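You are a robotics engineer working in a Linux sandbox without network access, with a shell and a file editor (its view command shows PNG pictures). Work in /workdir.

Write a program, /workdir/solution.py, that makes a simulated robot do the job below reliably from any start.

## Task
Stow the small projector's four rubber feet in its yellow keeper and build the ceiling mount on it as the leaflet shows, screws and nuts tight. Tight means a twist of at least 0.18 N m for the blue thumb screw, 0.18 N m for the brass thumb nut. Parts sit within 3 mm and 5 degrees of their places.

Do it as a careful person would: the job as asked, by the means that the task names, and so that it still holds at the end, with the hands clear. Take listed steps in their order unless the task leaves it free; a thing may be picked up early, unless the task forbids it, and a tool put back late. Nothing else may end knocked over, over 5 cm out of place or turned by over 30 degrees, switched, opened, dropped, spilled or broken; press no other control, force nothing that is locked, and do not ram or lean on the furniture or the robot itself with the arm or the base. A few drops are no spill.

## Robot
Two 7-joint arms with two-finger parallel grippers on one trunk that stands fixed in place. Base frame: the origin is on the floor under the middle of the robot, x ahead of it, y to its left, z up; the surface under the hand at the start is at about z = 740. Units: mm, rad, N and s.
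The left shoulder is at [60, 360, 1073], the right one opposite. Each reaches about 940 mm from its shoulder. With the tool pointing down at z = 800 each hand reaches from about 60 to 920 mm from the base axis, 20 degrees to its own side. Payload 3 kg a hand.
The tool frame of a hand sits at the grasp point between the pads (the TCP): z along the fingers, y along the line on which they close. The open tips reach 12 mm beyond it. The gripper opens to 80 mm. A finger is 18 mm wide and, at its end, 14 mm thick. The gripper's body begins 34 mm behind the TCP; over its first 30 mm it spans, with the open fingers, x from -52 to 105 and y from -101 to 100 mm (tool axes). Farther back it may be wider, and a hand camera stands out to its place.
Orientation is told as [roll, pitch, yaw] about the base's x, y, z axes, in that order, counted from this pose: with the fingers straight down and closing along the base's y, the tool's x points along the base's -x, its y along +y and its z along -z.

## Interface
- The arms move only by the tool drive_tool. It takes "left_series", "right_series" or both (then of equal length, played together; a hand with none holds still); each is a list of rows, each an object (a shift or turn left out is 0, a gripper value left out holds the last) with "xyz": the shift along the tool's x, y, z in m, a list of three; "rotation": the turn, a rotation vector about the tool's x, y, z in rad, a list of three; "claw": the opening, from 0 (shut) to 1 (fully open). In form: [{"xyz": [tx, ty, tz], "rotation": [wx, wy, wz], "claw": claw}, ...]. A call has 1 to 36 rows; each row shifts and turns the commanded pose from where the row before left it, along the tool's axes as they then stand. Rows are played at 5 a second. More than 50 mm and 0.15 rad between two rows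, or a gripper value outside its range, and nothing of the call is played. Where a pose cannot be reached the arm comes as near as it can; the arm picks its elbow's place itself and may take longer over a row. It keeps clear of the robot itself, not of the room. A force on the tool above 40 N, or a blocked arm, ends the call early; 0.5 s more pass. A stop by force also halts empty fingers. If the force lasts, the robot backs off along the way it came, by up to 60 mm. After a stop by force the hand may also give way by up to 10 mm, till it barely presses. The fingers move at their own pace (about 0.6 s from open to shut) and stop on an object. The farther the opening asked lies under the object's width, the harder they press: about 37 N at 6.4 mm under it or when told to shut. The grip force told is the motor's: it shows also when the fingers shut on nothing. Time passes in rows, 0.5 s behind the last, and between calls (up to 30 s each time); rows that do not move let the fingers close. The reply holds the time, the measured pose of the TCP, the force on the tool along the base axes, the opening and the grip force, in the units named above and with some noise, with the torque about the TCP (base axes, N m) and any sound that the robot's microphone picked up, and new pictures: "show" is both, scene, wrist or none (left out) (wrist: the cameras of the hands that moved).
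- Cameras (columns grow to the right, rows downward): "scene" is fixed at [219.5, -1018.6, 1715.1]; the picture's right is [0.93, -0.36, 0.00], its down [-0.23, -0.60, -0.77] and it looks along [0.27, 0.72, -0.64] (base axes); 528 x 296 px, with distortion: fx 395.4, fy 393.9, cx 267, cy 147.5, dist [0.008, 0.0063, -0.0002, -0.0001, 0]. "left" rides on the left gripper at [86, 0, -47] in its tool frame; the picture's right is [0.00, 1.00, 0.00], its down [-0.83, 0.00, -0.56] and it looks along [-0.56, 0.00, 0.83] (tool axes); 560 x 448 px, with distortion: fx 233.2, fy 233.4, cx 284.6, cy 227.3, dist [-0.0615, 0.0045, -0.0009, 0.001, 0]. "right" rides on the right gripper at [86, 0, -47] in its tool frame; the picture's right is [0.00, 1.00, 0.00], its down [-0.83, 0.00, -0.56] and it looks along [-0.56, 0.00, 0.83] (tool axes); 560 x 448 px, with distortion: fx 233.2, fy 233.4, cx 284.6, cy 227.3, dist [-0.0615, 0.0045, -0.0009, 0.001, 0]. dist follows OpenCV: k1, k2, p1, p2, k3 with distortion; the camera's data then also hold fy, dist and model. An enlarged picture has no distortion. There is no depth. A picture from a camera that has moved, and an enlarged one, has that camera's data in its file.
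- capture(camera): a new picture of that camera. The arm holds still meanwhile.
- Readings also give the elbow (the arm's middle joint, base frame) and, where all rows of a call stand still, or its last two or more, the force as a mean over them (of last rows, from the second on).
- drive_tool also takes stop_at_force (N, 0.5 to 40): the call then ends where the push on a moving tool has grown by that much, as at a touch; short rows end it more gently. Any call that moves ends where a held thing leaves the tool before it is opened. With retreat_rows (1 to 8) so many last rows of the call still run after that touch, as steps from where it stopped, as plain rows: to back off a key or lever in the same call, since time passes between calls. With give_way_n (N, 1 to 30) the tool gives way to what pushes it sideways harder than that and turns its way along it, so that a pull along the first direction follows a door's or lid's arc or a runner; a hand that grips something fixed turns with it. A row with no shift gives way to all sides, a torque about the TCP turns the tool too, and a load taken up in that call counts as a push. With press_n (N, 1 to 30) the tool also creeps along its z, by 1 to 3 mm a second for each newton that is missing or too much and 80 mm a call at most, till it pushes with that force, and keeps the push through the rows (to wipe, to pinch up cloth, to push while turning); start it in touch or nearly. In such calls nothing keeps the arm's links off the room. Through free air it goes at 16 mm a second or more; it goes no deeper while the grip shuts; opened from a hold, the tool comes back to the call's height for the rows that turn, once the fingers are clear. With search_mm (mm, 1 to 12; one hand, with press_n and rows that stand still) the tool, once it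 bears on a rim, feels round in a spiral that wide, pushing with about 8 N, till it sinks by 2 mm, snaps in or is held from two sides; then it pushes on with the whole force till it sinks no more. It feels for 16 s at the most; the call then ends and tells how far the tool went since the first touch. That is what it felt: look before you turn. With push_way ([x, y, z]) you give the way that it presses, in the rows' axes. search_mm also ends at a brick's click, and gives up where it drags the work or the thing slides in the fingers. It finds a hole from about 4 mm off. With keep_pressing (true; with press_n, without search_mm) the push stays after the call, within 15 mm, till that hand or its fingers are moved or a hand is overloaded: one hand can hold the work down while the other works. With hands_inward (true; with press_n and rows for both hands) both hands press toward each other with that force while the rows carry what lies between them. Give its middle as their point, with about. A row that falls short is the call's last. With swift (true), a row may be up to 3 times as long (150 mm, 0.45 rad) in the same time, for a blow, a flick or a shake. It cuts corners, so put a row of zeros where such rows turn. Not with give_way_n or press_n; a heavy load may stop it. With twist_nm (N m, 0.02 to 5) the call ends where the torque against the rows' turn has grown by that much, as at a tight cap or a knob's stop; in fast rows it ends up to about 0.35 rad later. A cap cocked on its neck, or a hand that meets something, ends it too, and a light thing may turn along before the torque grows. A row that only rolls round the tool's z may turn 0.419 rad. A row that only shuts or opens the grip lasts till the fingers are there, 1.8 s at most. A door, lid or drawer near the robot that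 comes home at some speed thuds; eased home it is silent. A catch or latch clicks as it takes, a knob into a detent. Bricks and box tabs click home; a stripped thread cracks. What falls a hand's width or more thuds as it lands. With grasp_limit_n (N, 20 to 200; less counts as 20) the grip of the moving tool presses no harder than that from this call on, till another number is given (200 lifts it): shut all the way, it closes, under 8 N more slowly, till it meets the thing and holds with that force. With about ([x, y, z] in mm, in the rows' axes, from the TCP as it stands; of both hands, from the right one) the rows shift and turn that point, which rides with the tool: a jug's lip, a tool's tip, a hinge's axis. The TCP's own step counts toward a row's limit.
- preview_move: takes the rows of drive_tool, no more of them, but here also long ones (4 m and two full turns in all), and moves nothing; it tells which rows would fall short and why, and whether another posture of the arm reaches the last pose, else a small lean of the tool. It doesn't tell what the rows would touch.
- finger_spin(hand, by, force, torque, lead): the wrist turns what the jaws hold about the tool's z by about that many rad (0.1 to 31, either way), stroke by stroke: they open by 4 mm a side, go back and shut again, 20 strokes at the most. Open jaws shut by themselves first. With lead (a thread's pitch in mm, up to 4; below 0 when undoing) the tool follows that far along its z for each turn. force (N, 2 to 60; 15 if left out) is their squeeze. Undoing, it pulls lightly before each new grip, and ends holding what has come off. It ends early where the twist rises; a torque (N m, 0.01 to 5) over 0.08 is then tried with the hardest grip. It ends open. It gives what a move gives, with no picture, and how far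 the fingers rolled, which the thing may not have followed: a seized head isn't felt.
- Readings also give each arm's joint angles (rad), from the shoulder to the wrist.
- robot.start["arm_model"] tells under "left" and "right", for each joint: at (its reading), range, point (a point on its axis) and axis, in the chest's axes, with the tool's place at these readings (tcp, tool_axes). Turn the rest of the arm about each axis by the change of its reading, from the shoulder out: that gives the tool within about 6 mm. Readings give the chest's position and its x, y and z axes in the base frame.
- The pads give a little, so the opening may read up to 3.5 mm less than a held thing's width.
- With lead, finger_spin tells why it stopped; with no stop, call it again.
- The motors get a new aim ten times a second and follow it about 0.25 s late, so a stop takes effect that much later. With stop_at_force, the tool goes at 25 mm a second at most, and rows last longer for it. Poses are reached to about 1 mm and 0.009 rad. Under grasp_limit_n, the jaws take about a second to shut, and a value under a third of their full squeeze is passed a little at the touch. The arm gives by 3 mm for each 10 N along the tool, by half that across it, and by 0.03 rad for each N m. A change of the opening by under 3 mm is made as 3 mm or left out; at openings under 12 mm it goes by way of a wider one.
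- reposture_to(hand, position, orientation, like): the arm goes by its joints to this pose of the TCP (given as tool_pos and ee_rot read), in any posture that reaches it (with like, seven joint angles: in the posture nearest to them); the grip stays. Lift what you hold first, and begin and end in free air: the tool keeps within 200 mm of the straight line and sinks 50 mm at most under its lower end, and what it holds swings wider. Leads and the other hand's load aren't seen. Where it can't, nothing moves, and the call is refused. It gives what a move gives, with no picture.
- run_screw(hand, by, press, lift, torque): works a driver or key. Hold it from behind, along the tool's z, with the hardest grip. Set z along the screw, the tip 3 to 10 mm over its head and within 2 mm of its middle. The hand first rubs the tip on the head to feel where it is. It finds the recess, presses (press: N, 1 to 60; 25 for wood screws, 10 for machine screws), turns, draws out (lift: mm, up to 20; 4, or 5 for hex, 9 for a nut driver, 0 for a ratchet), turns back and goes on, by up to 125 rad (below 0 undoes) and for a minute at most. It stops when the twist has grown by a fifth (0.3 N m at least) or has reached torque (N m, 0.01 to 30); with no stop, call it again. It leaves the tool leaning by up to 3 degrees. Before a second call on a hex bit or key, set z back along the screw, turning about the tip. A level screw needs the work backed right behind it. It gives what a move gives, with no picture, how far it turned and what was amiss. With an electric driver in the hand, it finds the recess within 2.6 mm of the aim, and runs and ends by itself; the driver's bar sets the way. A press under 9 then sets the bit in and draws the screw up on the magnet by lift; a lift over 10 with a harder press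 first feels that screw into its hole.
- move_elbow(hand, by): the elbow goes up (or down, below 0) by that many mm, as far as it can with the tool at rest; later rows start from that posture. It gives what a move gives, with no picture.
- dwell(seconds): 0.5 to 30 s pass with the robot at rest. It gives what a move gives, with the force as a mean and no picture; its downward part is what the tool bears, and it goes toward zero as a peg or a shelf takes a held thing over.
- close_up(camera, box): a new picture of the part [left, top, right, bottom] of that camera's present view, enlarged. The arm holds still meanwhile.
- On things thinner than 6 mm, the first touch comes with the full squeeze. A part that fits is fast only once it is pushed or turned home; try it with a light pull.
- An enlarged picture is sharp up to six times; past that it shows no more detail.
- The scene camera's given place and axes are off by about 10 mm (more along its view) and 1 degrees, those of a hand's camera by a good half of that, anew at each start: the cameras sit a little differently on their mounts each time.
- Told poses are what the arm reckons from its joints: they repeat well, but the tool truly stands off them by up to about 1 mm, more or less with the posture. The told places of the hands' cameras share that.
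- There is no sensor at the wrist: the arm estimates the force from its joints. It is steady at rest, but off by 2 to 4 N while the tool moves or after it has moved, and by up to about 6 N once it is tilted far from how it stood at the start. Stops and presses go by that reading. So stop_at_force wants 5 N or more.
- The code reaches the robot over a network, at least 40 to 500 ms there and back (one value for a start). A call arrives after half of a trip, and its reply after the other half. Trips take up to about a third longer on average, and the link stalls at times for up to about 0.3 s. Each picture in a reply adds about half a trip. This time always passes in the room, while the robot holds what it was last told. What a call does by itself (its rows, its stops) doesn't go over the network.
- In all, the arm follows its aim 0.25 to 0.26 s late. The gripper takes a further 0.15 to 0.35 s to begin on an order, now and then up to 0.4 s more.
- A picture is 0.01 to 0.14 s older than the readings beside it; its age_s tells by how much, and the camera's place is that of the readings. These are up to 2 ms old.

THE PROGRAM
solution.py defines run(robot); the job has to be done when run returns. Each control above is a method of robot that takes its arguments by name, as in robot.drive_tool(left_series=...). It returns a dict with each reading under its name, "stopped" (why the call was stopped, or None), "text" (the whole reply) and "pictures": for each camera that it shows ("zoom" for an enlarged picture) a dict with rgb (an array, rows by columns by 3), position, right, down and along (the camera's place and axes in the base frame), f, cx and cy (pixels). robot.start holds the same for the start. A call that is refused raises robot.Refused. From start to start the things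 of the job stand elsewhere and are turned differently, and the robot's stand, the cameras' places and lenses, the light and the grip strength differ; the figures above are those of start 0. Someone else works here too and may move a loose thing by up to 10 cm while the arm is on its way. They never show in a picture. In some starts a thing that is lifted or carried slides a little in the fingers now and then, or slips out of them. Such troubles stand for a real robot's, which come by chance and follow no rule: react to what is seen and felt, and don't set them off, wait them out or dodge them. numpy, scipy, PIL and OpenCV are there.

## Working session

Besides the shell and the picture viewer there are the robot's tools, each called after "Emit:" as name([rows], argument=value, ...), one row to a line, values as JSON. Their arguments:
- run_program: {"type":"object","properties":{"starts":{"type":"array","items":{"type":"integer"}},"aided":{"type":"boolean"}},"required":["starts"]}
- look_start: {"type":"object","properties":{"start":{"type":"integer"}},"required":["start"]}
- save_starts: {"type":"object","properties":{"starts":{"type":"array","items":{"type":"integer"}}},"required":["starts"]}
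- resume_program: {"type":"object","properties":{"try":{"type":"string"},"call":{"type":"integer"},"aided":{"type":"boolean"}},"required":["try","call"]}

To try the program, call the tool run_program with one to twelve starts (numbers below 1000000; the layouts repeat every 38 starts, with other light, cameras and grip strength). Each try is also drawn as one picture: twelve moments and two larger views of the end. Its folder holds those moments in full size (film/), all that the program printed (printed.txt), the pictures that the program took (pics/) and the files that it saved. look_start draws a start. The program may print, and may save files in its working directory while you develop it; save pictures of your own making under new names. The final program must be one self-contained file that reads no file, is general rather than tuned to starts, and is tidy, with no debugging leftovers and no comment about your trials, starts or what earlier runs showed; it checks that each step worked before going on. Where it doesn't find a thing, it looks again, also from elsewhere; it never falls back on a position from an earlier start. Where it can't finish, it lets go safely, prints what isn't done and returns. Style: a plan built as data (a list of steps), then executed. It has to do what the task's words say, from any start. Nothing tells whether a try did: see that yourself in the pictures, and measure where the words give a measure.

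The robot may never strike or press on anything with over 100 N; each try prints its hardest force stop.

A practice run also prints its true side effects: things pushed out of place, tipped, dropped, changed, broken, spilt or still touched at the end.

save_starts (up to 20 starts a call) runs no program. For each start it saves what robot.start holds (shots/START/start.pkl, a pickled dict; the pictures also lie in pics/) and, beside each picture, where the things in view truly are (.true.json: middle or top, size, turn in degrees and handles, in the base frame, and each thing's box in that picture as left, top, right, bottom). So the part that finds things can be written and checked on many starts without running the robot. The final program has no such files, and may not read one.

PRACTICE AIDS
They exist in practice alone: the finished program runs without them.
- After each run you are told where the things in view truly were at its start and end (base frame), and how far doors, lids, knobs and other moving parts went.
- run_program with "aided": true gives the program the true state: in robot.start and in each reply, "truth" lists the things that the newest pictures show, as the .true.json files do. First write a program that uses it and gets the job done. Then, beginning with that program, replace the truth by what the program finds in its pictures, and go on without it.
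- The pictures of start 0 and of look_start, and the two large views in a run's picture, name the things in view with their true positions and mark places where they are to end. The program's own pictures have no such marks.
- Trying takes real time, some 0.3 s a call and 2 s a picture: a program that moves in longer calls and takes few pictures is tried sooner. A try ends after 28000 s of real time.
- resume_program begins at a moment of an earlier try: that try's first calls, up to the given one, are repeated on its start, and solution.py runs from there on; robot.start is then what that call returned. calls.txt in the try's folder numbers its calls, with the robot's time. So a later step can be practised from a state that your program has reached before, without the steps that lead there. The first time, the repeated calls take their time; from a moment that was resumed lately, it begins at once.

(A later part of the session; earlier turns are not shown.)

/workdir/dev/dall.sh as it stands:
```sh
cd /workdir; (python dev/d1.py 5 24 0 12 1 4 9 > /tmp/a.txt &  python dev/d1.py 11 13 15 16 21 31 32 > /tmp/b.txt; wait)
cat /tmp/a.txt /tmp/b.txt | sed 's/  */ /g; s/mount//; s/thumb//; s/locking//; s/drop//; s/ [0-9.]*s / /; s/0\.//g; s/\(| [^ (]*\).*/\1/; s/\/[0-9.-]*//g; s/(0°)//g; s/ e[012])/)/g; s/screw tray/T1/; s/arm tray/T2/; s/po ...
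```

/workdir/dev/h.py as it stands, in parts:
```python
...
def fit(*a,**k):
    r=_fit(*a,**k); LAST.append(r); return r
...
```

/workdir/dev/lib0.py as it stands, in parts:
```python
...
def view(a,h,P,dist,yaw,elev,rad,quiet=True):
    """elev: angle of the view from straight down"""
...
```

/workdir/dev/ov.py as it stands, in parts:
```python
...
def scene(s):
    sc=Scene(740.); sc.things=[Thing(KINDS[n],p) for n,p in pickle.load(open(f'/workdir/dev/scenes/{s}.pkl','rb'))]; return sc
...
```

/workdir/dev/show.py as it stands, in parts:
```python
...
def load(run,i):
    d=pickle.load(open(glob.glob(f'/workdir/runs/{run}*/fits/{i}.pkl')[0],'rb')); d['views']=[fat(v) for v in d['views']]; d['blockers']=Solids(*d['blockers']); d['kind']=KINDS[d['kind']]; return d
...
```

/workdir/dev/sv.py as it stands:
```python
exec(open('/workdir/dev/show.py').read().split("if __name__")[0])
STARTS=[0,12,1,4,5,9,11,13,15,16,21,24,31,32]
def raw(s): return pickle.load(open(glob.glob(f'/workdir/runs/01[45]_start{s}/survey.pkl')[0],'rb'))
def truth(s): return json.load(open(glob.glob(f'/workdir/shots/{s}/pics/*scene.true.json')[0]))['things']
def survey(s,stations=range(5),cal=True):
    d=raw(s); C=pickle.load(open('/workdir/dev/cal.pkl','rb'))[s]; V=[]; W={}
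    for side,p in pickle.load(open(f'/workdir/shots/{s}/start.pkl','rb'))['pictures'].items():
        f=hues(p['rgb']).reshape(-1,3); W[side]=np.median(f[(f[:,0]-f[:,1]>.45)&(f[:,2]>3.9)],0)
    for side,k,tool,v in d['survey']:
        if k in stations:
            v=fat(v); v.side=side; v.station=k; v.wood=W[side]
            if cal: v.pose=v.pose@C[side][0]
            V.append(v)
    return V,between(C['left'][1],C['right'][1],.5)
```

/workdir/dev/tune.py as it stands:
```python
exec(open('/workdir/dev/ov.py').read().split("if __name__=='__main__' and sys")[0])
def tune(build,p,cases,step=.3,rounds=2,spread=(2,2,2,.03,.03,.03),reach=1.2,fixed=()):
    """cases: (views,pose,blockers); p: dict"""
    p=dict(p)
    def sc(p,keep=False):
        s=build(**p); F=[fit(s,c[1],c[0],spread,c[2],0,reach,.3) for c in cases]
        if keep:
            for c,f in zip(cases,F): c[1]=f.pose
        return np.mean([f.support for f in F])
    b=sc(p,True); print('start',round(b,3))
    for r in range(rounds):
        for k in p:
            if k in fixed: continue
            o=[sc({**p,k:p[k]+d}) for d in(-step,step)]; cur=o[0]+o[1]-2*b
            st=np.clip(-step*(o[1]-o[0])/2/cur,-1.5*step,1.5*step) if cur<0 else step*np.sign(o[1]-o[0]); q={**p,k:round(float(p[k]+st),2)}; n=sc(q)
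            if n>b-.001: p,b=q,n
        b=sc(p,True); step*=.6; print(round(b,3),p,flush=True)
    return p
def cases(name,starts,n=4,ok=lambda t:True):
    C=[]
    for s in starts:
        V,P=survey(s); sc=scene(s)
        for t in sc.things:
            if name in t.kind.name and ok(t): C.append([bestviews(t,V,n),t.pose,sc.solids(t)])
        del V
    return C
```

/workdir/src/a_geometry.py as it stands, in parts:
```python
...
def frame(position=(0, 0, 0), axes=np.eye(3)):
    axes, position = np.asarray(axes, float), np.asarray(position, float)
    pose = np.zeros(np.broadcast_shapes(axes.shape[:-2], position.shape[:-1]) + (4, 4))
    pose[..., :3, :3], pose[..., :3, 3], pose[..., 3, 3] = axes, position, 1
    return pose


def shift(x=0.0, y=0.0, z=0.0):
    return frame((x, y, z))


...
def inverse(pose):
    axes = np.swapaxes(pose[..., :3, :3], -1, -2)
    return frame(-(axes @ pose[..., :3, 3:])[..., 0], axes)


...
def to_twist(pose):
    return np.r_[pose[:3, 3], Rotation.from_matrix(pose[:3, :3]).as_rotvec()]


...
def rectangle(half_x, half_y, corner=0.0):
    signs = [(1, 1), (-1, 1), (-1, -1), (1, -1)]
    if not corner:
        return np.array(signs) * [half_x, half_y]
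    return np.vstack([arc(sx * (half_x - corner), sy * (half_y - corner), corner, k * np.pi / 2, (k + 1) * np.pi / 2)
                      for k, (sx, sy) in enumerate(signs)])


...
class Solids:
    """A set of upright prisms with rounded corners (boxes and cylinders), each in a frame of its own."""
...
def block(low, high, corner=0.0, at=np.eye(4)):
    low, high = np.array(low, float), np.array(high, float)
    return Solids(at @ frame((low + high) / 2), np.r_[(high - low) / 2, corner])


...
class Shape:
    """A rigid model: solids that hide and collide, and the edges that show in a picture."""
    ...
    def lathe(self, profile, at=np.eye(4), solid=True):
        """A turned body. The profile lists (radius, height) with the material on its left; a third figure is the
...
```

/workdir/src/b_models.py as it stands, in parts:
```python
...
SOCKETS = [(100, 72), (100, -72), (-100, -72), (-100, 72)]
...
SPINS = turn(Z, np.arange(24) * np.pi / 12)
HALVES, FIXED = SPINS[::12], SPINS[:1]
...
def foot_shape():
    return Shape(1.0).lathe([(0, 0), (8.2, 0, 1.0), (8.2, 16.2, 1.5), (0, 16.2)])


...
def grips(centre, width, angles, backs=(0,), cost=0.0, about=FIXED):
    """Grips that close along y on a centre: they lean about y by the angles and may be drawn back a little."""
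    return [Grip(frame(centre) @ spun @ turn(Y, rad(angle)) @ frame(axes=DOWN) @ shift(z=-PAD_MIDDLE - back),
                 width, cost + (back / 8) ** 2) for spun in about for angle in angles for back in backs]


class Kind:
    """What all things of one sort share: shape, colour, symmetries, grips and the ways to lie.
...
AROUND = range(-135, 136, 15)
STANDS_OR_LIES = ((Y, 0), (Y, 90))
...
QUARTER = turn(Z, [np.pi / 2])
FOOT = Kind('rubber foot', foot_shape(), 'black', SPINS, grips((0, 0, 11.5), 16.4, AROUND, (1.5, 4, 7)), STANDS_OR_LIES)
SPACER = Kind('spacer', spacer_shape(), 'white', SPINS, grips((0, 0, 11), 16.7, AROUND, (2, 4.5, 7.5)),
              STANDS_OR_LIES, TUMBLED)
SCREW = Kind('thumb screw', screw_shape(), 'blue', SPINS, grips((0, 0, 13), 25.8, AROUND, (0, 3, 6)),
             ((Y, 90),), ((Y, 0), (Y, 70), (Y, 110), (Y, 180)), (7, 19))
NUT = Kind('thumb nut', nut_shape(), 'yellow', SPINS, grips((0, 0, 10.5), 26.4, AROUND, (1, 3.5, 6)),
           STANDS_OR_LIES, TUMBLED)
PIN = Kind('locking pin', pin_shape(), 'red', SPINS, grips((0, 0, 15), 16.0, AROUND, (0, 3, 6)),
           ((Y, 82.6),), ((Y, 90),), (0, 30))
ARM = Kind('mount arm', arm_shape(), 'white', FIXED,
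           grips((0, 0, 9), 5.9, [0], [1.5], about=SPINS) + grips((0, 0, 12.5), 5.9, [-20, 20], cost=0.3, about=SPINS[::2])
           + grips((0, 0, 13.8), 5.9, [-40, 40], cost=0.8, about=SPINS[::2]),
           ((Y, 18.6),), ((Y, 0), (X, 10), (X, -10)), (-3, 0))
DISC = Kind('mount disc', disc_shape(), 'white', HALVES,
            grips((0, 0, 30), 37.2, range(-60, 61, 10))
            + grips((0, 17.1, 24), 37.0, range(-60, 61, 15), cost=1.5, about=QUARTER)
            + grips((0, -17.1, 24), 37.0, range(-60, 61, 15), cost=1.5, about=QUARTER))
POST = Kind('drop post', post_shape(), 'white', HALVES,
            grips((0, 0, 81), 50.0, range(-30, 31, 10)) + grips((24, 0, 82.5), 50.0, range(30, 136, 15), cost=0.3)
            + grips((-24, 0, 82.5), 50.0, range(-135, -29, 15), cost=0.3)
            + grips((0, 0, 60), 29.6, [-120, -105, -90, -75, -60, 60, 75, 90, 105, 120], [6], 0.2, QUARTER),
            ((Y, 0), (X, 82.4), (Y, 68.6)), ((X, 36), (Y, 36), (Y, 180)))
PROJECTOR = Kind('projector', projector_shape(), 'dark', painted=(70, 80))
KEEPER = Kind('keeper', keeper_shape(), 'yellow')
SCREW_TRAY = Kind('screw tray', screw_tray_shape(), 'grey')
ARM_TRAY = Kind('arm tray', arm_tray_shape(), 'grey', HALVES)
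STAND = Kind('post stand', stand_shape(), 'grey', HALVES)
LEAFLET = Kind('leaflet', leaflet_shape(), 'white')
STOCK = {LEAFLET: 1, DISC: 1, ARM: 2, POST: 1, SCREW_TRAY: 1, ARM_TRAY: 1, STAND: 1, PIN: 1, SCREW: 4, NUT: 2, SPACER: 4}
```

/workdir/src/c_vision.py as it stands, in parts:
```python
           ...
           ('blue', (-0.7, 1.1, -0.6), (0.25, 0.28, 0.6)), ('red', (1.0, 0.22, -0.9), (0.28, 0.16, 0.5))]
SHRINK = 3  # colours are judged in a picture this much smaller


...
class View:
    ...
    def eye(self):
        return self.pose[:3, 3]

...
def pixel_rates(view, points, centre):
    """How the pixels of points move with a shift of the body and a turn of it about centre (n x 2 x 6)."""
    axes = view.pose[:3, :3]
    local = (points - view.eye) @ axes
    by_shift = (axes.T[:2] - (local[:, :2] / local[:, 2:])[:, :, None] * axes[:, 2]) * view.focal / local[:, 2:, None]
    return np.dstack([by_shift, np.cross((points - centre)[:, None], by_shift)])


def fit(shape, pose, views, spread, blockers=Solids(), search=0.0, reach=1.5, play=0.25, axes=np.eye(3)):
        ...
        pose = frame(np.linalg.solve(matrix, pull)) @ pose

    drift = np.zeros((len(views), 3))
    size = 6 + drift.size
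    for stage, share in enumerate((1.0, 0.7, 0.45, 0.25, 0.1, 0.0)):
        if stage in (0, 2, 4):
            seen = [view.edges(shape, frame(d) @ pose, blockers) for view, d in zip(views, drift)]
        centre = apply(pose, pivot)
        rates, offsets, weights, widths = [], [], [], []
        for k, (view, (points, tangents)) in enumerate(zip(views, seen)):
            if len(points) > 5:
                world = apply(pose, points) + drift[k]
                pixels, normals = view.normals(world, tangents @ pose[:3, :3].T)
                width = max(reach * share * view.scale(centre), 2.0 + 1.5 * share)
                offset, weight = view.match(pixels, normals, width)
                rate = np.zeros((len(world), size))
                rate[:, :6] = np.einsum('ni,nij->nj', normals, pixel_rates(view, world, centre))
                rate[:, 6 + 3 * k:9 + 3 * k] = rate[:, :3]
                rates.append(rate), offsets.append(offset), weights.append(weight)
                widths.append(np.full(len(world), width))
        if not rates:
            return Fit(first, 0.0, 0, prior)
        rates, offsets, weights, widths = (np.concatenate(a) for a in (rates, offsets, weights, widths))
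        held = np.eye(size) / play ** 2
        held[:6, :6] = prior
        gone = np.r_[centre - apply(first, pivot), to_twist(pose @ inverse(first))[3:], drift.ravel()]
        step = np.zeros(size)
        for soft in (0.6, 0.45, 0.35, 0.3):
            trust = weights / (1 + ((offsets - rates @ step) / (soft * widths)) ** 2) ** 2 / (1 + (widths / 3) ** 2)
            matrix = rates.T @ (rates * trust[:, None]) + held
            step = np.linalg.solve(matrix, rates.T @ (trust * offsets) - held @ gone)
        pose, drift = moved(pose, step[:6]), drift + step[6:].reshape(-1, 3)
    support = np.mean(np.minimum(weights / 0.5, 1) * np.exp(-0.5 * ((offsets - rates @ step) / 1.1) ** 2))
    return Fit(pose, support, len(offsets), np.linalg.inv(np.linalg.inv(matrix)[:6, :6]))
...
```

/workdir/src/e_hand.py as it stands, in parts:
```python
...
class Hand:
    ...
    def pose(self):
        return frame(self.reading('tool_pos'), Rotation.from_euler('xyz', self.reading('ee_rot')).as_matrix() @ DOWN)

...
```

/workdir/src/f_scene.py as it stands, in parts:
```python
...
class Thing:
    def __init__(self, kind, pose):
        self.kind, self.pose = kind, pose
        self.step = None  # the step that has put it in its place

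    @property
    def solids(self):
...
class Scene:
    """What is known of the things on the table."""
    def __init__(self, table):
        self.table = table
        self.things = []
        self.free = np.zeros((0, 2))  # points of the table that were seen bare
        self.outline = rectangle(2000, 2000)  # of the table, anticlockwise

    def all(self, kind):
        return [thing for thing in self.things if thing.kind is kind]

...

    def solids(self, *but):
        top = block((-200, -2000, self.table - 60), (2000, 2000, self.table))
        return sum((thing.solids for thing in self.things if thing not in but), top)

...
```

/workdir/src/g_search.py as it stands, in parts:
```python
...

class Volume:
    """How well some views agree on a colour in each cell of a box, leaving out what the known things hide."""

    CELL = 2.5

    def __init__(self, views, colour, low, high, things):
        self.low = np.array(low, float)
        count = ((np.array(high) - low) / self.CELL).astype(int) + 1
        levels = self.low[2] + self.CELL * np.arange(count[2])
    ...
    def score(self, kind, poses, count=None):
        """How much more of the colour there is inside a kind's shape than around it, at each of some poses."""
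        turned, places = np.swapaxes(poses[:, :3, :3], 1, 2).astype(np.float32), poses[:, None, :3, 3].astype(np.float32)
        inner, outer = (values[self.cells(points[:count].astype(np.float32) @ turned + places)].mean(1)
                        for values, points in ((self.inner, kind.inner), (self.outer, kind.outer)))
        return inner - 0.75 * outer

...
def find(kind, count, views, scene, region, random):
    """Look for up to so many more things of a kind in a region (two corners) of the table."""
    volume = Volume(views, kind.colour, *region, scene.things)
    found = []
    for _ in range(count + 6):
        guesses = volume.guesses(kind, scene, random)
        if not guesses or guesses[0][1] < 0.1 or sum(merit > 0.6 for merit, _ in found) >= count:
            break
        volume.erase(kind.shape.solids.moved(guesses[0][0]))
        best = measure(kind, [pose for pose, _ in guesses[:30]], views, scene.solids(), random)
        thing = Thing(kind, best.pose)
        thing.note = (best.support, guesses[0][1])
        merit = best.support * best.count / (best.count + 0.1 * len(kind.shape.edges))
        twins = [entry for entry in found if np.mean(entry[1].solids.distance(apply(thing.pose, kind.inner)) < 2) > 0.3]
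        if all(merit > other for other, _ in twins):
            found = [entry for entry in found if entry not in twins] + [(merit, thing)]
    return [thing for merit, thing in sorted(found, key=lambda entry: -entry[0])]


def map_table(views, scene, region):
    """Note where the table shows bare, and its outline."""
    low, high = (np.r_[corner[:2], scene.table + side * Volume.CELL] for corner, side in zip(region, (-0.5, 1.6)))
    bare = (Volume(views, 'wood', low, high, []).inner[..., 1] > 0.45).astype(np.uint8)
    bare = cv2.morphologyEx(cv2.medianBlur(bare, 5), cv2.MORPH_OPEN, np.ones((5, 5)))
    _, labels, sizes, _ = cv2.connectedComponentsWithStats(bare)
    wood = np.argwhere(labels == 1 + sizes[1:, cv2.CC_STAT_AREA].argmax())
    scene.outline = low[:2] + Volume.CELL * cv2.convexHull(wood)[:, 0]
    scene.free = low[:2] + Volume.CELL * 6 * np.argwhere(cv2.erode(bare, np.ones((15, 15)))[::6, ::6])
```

View /workdir/m1.png

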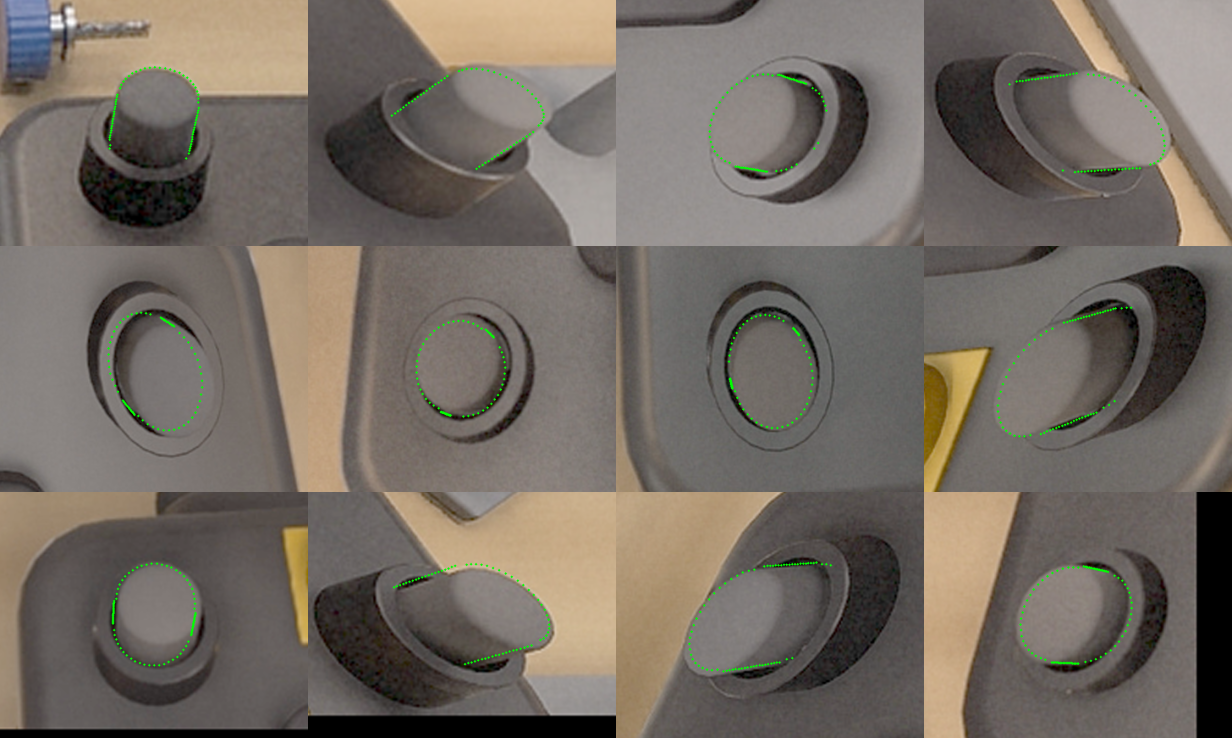

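```bash
cd /workdir; cat > /tmp/f.py <<'E'
exec(open('/workdir/dev/tune.py').read())
C=cases('foot',[0,12,4,9,21,32,5,16],5); first=[c[1] for c in C]
def b(r,h,f): return Shape(1.0).lathe([(0, 0), (r, 0, 1.0), (r, h, f), (0, h)])
for r,h,f in[(8.2,16.2,1.5),(8.4,17,1.5),(8.4,18,1.5),(8.4,17,2.5),(8.4,18,2.5),(8.4,18,3.5),(8.6,18,3.5),(8.2,18,2.5)]:
    F=[fit(b(r,h,f),p,c[0],(2,2,2,.01,.01,.01),c[2],0,1.2,.3) for c,p in zip(C,first)]
    d=np.array([f.pose[:3,3]-p[:3,3] for f,p in zip(F,first)]); print(r,h,f,round(np.mean([f.support for f in F]),3),d.mean(0),d.std(0))
E
python /tmp/f.py; python - <<'E'
import json,glob
T=json.load(open(glob.glob('/workdir/shots/0/pics/*scene.true.json')[0]))['things']
for t in T: print(t['name'],t['size'],t['foot_top_z'],t['tilt'])
E
```

```text
8.2 16.2 1.5 0.782 [0.05 0.04 0.33] [0.29 0.4  0.53]
8.4 17 1.5 0.77 [ 0.1   0.02 -0.76] [0.3  0.35 0.58]
8.4 18 1.5 0.764 [ 0.08  0.01 -1.55] [0.3  0.34 0.54]
8.4 17 2.5 0.758 [ 0.1   0.02 -0.1 ] [0.3  0.39 0.53]
8.4 18 2.5 0.761 [ 0.1   0.02 -1.06] [0.29 0.39 0.54]
8.4 18 3.5 0.739 [ 0.1   0.   -0.46] [0.29 0.4  0.54]
8.6 18 3.5 0.686 [ 0.15 -0.04 -0.75] [0.29 0.32 0.5 ]
8.2 18 2.5 0.769 [ 0.03  0.03 -0.77] [0.28 0.4  0.55]
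small projector [260.0, 231.0, 94.0] [740.0, 834.0] 0
rubber foot [17.0, 16.0, 17.0] [829.0, 846.0] 0
rubber foot [17.0, 16.0, 17.0] [829.0, 846.0] 0
rubber foot [17.0, 16.0, 17.0] [829.0, 846.0] 0
rubber foot [17.0, 16.0, 17.0] [829.0, 846.0] 0
white spacer [17.0, 17.0, 18.0] [740.0, 758.0] 0
white spacer [17.0, 17.0, 18.0] [740.0, 758.0] 0
white spacer [17.0, 17.0, 18.0] [740.0, 758.0] 0
white spacer [17.0, 17.0, 18.0] [740.0, 758.0] 0
mount arm [67.0, 167.0, 36.0] [724.0, 780.0] 19
mount arm [67.0, 167.0, 36.0] [730.0, 786.0] 19
mount disc [150.0, 150.0, 48.0] [740.0, 788.0] 0
drop post [88.0, 50.0, 88.0] [740.0, 828.0] 0
red locking pin [17.0, 17.0, 76.0] [755.0, 772.0] 90
blue thumb screw [26.0, 26.0, 41.0] [740.0, 766.0] 90
blue thumb screw [26.0, 26.0, 41.0] [740.0, 766.0] 90
```

```bash
cd /workdir; cp -r src /tmp/src_ctx3; python - <<'E'
p='src/b_models.py'; s=open(p).read()
s=s.replace("lathe([(0, 0), (8.2, 0, 1.0), (8.2, 16.2, 1.5), (0, 16.2)])","lathe([(0, 0), (8.2, 0, 1.5), (8.2, 16.8, 2.0), (0, 16.8)])")
s=s.replace("FOOT = Kind('rubber foot', foot_shape(), 'black', SPINS, grips((0, 0, 11.5), 16.4, AROUND, (1.5, 4, 7)), STANDS_OR_LIES)",
"FOOT = Kind('rubber foot', foot_shape(), 'dark', SPINS, grips((0, 0, 11.5), 16.4, AROUND, (2, 4.5, 7.5)), STANDS_OR_LIES)")
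s=s.replace("STOCK = {LEAFLET: 1, DISC: 1, ARM: 2, POST: 1, SCREW_TRAY: 1, ARM_TRAY: 1, STAND: 1, PIN: 1, SCREW: 4, NUT: 2, SPACER: 4}",
"""STOCK = {LEAFLET: 1, DISC: 1, ARM: 2, POST: 1, SCREW_TRAY: 1, ARM_TRAY: 1, STAND: 1, PIN: 1, SCREW: 4, NUT: 2, SPACER: 4,
         FOOT: 4}""")
open(p,'w').write(s)

p='src/c_vision.py'; s=open(p).read()
s=s.replace("""        rates, offsets, weights, widths = [], [], [], []
        for k,""","""        rates, offsets, weights, widths = [], [], [], []
        held = np.eye(size) / play ** 2
        held[:6, :6] = prior
        for k,""")
s=s.replace("""                rate = np.zeros((len(world), size))
                rate[:, :6] = np.einsum('ni,nij->nj', normals, pixel_rates(view, world, centre))
                rate[:, 6 + 3 * k:9 + 3 * k] = rate[:, :3]
""","""                rate, own = np.zeros((len(world), size)), slice(6 + 3 * k, 9 + 3 * k)
                rate[:, :6] = np.einsum('ni,nij->nj', normals, pixel_rates(view, world, centre))
                rate[:, own] = rate[:, :3]
                deep = (world.mean(0) - view.eye) * SIZE_DOUBT / (np.linalg.norm(world.std(0)) + 1)
                held[own, own] = np.linalg.inv(play ** 2 * np.eye(3) + np.outer(deep, deep))
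""")
s=s.replace("""        held = np.eye(size) / play ** 2
        held[:6, :6] = prior
        gone""","""        gone""")
s=s.replace("SHRINK = 3  # colours are judged in a picture this much smaller","SHRINK = 3  # colours are judged in a picture this much smaller\nSIZE_DOUBT = 0.1  # a model may be this much too large or small, which makes it seem nearer or farther")
open(p,'w').write(s)

p='src/f_scene.py'; s=open(p).read()
s=s.replace("""        self.step = None  # the step that has put it in its place
""","""        self.step = None  # the step that has put it in its place
        self.fast = False  # whether it has been pressed home or screwed tight there
""")
s=s.replace("""        self.outline = rectangle(2000, 2000)  # of the table, anticlockwise
""","""        self.outline = rectangle(2000, 2000)  # of the table, anticlockwise
        self.unknown = Solids()  # keeps the hands off what has not been found yet
""")
s=s.replace("""    def solids(self, *but):""","""    def missing(self, kind):
        return STOCK[kind] - len(self.all(kind))

    def layer(self, height, near=200.0):
        \"\"\"The room up to some height over the table, from some distance ahead of the robot on.\"\"\"
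        return block((near, -2000, self.table - 60), (2000, 2000, self.table + height))

    def solids(self, *but):""")
s=s.replace("""        top = block((-200, -2000, self.table - 60), (2000, 2000, self.table))
        return sum((thing.solids for thing in self.things if thing not in but), top)""","""        return sum((thing.solids for thing in self.things if thing not in but), self.layer(0, -200))""")
open(p,'w').write(s.rstrip()+'\n\n\n')

p='src/g_search.py'; s=open(p).read()
s=s.replace("        thing.note = (best.support, guesses[0][1])\n","")
s=s.replace("    return [thing for merit, thing in sorted(found, key=lambda entry: -entry[0])]","    return sorted(found, key=lambda entry: -entry[0])")
s=s.replace('''"""Look for up to so many more things of a kind in a region (two corners) of the table."""''','''"""Look for so many more things of a kind in a region (two corners); gives each find with its merit, best first."""''')
s=s.replace("sum(merit > 0.6 for merit, _ in found)","sum(merit > FOUND for merit, _ in found)")
s=s.replace("class Volume:","FOUND = 0.58  # the merit from which a find counts\n\n\nclass Volume:")
s=s.replace('''def map_table(''','''def find_projector(views, scene, random):
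    """The projector's rough pose, going by its yellow keeper and its dark deck; None where they don't show."""
    low, high = (np.r_[corner, scene.table + height] for corner, height in zip(REGION, (65, 100)))
    guesses = Volume(views, KEEPER.colour, low, high, []).guesses(KEEPER, scene, random)
    if guesses and guesses[0][1] > 0.25:
        both = guesses[0][0] @ frame(KEEPER.middle) @ HALVES @ frame(-KEEPER.middle)
        return both[Volume(views, PROJECTOR.colour, low, high, []).score(PROJECTOR, both).argmax()]


def map_table(''')
s=s.replace("FOUND = 0.58","REGION = np.array([[270, -600], [1020, 620]])  # the part of the table that is searched\nFOUND = 0.58")
s=s.replace('''def map_table(views, scene, region):''','''def map_table(views, scene):''')
s=s.replace("np.r_[corner[:2], scene.table + side * Volume.CELL] for corner, side in zip(region, (-0.5, 1.6))","np.r_[corner, scene.table + side * Volume.CELL] for corner, side in zip(REGION, (-0.5, 1.6))")
open(p,'w').write(s.lstrip('\n').rstrip()+'\n\n\n')
E
cat > dev/d1.py <<'E'
exec(open('/workdir/dev/mos.py').read().split("if len(sys")[0])
ST=[int(c) for c in os.environ.get('ST','01234')]
for s in map(int,sys.argv[1:]):
    V,P=survey(s,ST); sc=Scene(P[2,3]); sc.things=[Thing(PROJECTOR,P)]+[Thing(FOOT,P@shift(x,y,89)) for x,y in SOCKETS]; T=truth(s); rnd=np.random.default_rng(0); t0=time.time(); print('== start',s)
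    map_table(V,sc)
    for kind,n in STOCK.items():
        if kind is FOOT: continue
        t1=time.time(); top=130 if kind in(LEAFLET,POST) else 55
        F=find(kind,n,V,sc,([270,-600,sc.table-3],[1020,620,sc.table+top]),rnd); sc.things+=[t for m,t in F[:n] if m>float(os.environ.get('TH',0))]
        C=np.array([t['centre'] for t in T if kind.name.split()[-1] in t['name'] and kind.grips]).reshape(-1,3)
        print('  %-11s %.1fs'%(kind.name,time.time()-t1),' '.join(('| ' if i==n else '')+'%.2f(%d°%s)'%(m,np.degrees(np.arccos(t.pose[2,2])),' e%.0f'%np.linalg.norm(C-t.middle,axis=1).min() if len(C) and np.linalg.norm(C-t.middle,axis=1).min()<25 else '') for i,(m,t) in enumerate(F)))
    pickle.dump((sc.free,sc.outline),open(f'/workdir/dev/scenes/{s}t.pkl','wb')); pickle.dump([(t.kind.name,t.pose) for t in sc.things],open(f'/workdir/dev/scenes/{s}.pkl','wb'))
E
cat > /tmp/k.py <<'E'
exec(open('/workdir/dev/sv.py').read())
for s in STARTS:
    V,P=survey(s,cal=False); t=time.time(); Q=find_projector(V,Scene(740.),np.random.default_rng(0)); print(s,to_twist(inverse(P)@Q)*[1,1,1,57,57,57],'%.1f'%(time.time()-t))
E
python /tmp/k.py; time bash dev/dall.sh
```

```text
0 [-0.1   2.08  0.52  0.01 -0.   -0.27] 1.2
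12 [-1.89  2.13  0.77 -0.04  0.01  0.7 ] 1.2
1 [-3.24  1.89  1.03 -0.04  0.03 -0.05] 1.2
4 [-2.44 -1.05 -0.17 -0.02 -0.03 -0.01] 1.2
5 [ 5.88  4.34  0.28  0.01  0.03 -1.48] 1.2
9 [ 0.9  -5.36  0.8  -0.04  0.01  1.39] 1.2
11 [-2.33  2.85  0.48 -0.03  0.03  0.61] 1.2
13 [-0.64 -1.38  0.67 -0.06 -0.01 -1.43] 1.2
15 [-3.68 -1.83  0.46 -0.    0.04 -0.08] 1.2
16 [-1.01  0.93  0.37 -0.01  0.01  1.46] 1.2
21 [-4.22  0.06  1.16  0.1  -0.01  0.82] 1.2
24 [-1.63  0.51  0.48  0.08  0.03 -0.67] 1.2
31 [-2.96  1.07  0.59 -0.03 -0.01 -0.75] 1.2
32 [ 2.99 -0.62  0.93 -0.09 -0.02  0.46] 1.2
 5 L 72 | 18 disc 74(0°) arm 84(0°) 81(11°) post 82(0°) | 28 T1 78 T2 78 St 74 pin 76(88°) screw 80(89°) 76(89°) 76(89°) 69(89°) nut 84 83(1°) spacer 86(0°) 81(0°) 79(0°) 74(0°) | 36
 24 L 81 disc 73(0°) arm 84(19°) 81(10°) post 86(0°) T1 79 T2 75 St 78 pin 72(90°) screw 76(89°) 75(90°) 72(90°) 69(89°) nut 79(1°) 79(2°) spacer 78(1°) 77(0°) 75(90°) 71(0°)
 0 L 68 disc 74(0°) arm 86(19°) 85(19°) post 88(0°) T1 78 | 33 T2 73 St 70 pin 71(87°) screw 78(89°) 77(89°) 76(90°) 75(89°) nut 82(50°) 80(2°) spacer 84(0°) 80(0°) 78(0°) 78(0°) | 43
 12 L 65 | 24 disc 74(0°) arm 86(16°) 84(0°) post 75(69°) T1 81 | 40 T2 75 St 76 pin 58(88°) screw 81(70°) 79(89°) 73(89°) 71(89°) nut 86 81 spacer 84(0°) 79(0°) 79(0°) 76(0°) | 42
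 1 L 74 disc 75(0°) arm 85(11°) 78(0°) post 82(0°) T1 77 | 40 T2 77 St 76 pin 71(87°) screw 82(90°) 78(90°) 75(90°) 72(89°) nut 85(1°) 74(88°) spacer 78(0°) 77(0°) 74(0°) 74(0°) | 32
 4 L 71 disc 73(0°) arm 81(0°) 80(0°) post 83(0°) T1 78 T2 72 St 78 pin 72(88°) screw 73(89°) 73(89°) 70(90° e3) 65(89° e4) nut 83 69 spacer 83(0°) 76(0°) 71(1°) 65(0°)
 9 L 80 disc 74(0°) arm 84(20°) 84(0°) post 83(0°) T1 72 | 37 T2 77 St 76 pin 74(88°) screw 85(1°) 75(89°) 74(69°) 73(89°) nut 87 84(1°) spacer 82(0°) 81(0°) 78(0°) 76(0°) | 38
 11 L 59 disc 74(0°) arm 80(0°) 76(16°) post 69(82°) | 09 T1 78 T2 73 St 70 pin 76(89°) screw 80(89°) 77(90°) 74(89°) 69(89°) nut 86(1°) 75(88°) spacer 83(0°) 82(0°) 82(0°) 76(0°) | 35
 13 L 75 disc 73(0°) arm 82(14°) 80(16°) post 73(0°) T1 75 | 37 T2 76 St 77 pin 72(88°) screw 78(89°) 77(89°) 74(90°) 74(89°) nut 85(1°) 82(1°) spacer 81(90°) 79(0°) 77(0°) 72(0°)
 15 L 68 disc 75(0°) arm 84(19°) 82(0°) post 78(69°) T1 76 T2 78 St 79 pin 67(90°) screw 75(89°) 74(71°) 74(90°) 74(90°) nut 87(1°) 85(1°) spacer 80(0°) 79(0°) 75(0°) 73(0°)
 16 L 59 disc 75(0°) arm 87(23°) 83(0°) post 25(72° e9) | 19 T1 78 T2 76 St 77 pin 75(89°) screw 78(90°) 74(89°) 69(89°) 65(89°) nut 87 81(1°) spacer 81(0°) 81(0°) 78(0°) 78(0°)
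 21 L 81 disc 73(0°) arm 83(0°) 80(0°) post 25(78°) | 22 T1 76 T2 77 St 75 pin 74(88°) screw 78(90°) 78(90°) 76(89°) 71(90°) nut 87 83(1°) spacer 82(0°) 80(0°) 78(0°) 74(0°)
 31 L 60 disc 70(0°) arm 84(0°) 82(12°) post 83(35°) T1 77 T2 74 St 75 pin 71(89°) screw 80(89°) 76(90°) 76(90°) 75(89°) nut 82(1°) 79(2°) spacer 82(0°) 81(0°) 79(0°) 77(0°) | 44
 32 L 57 | 19 disc 75(0°) arm 83(12°) 72(11°) post 80(0°) | 21 T1 81 T2 66 St 68 pin 73(89°) screw 75(90°) 75(89°) 67(89°) 67(89°) nut 84(1°) 83(1°) spacer 85(1°) 82(91°) 78(0°) 78(0°)
real	3m22.771s
user	6m37.789s
sys	0m2.355s
```

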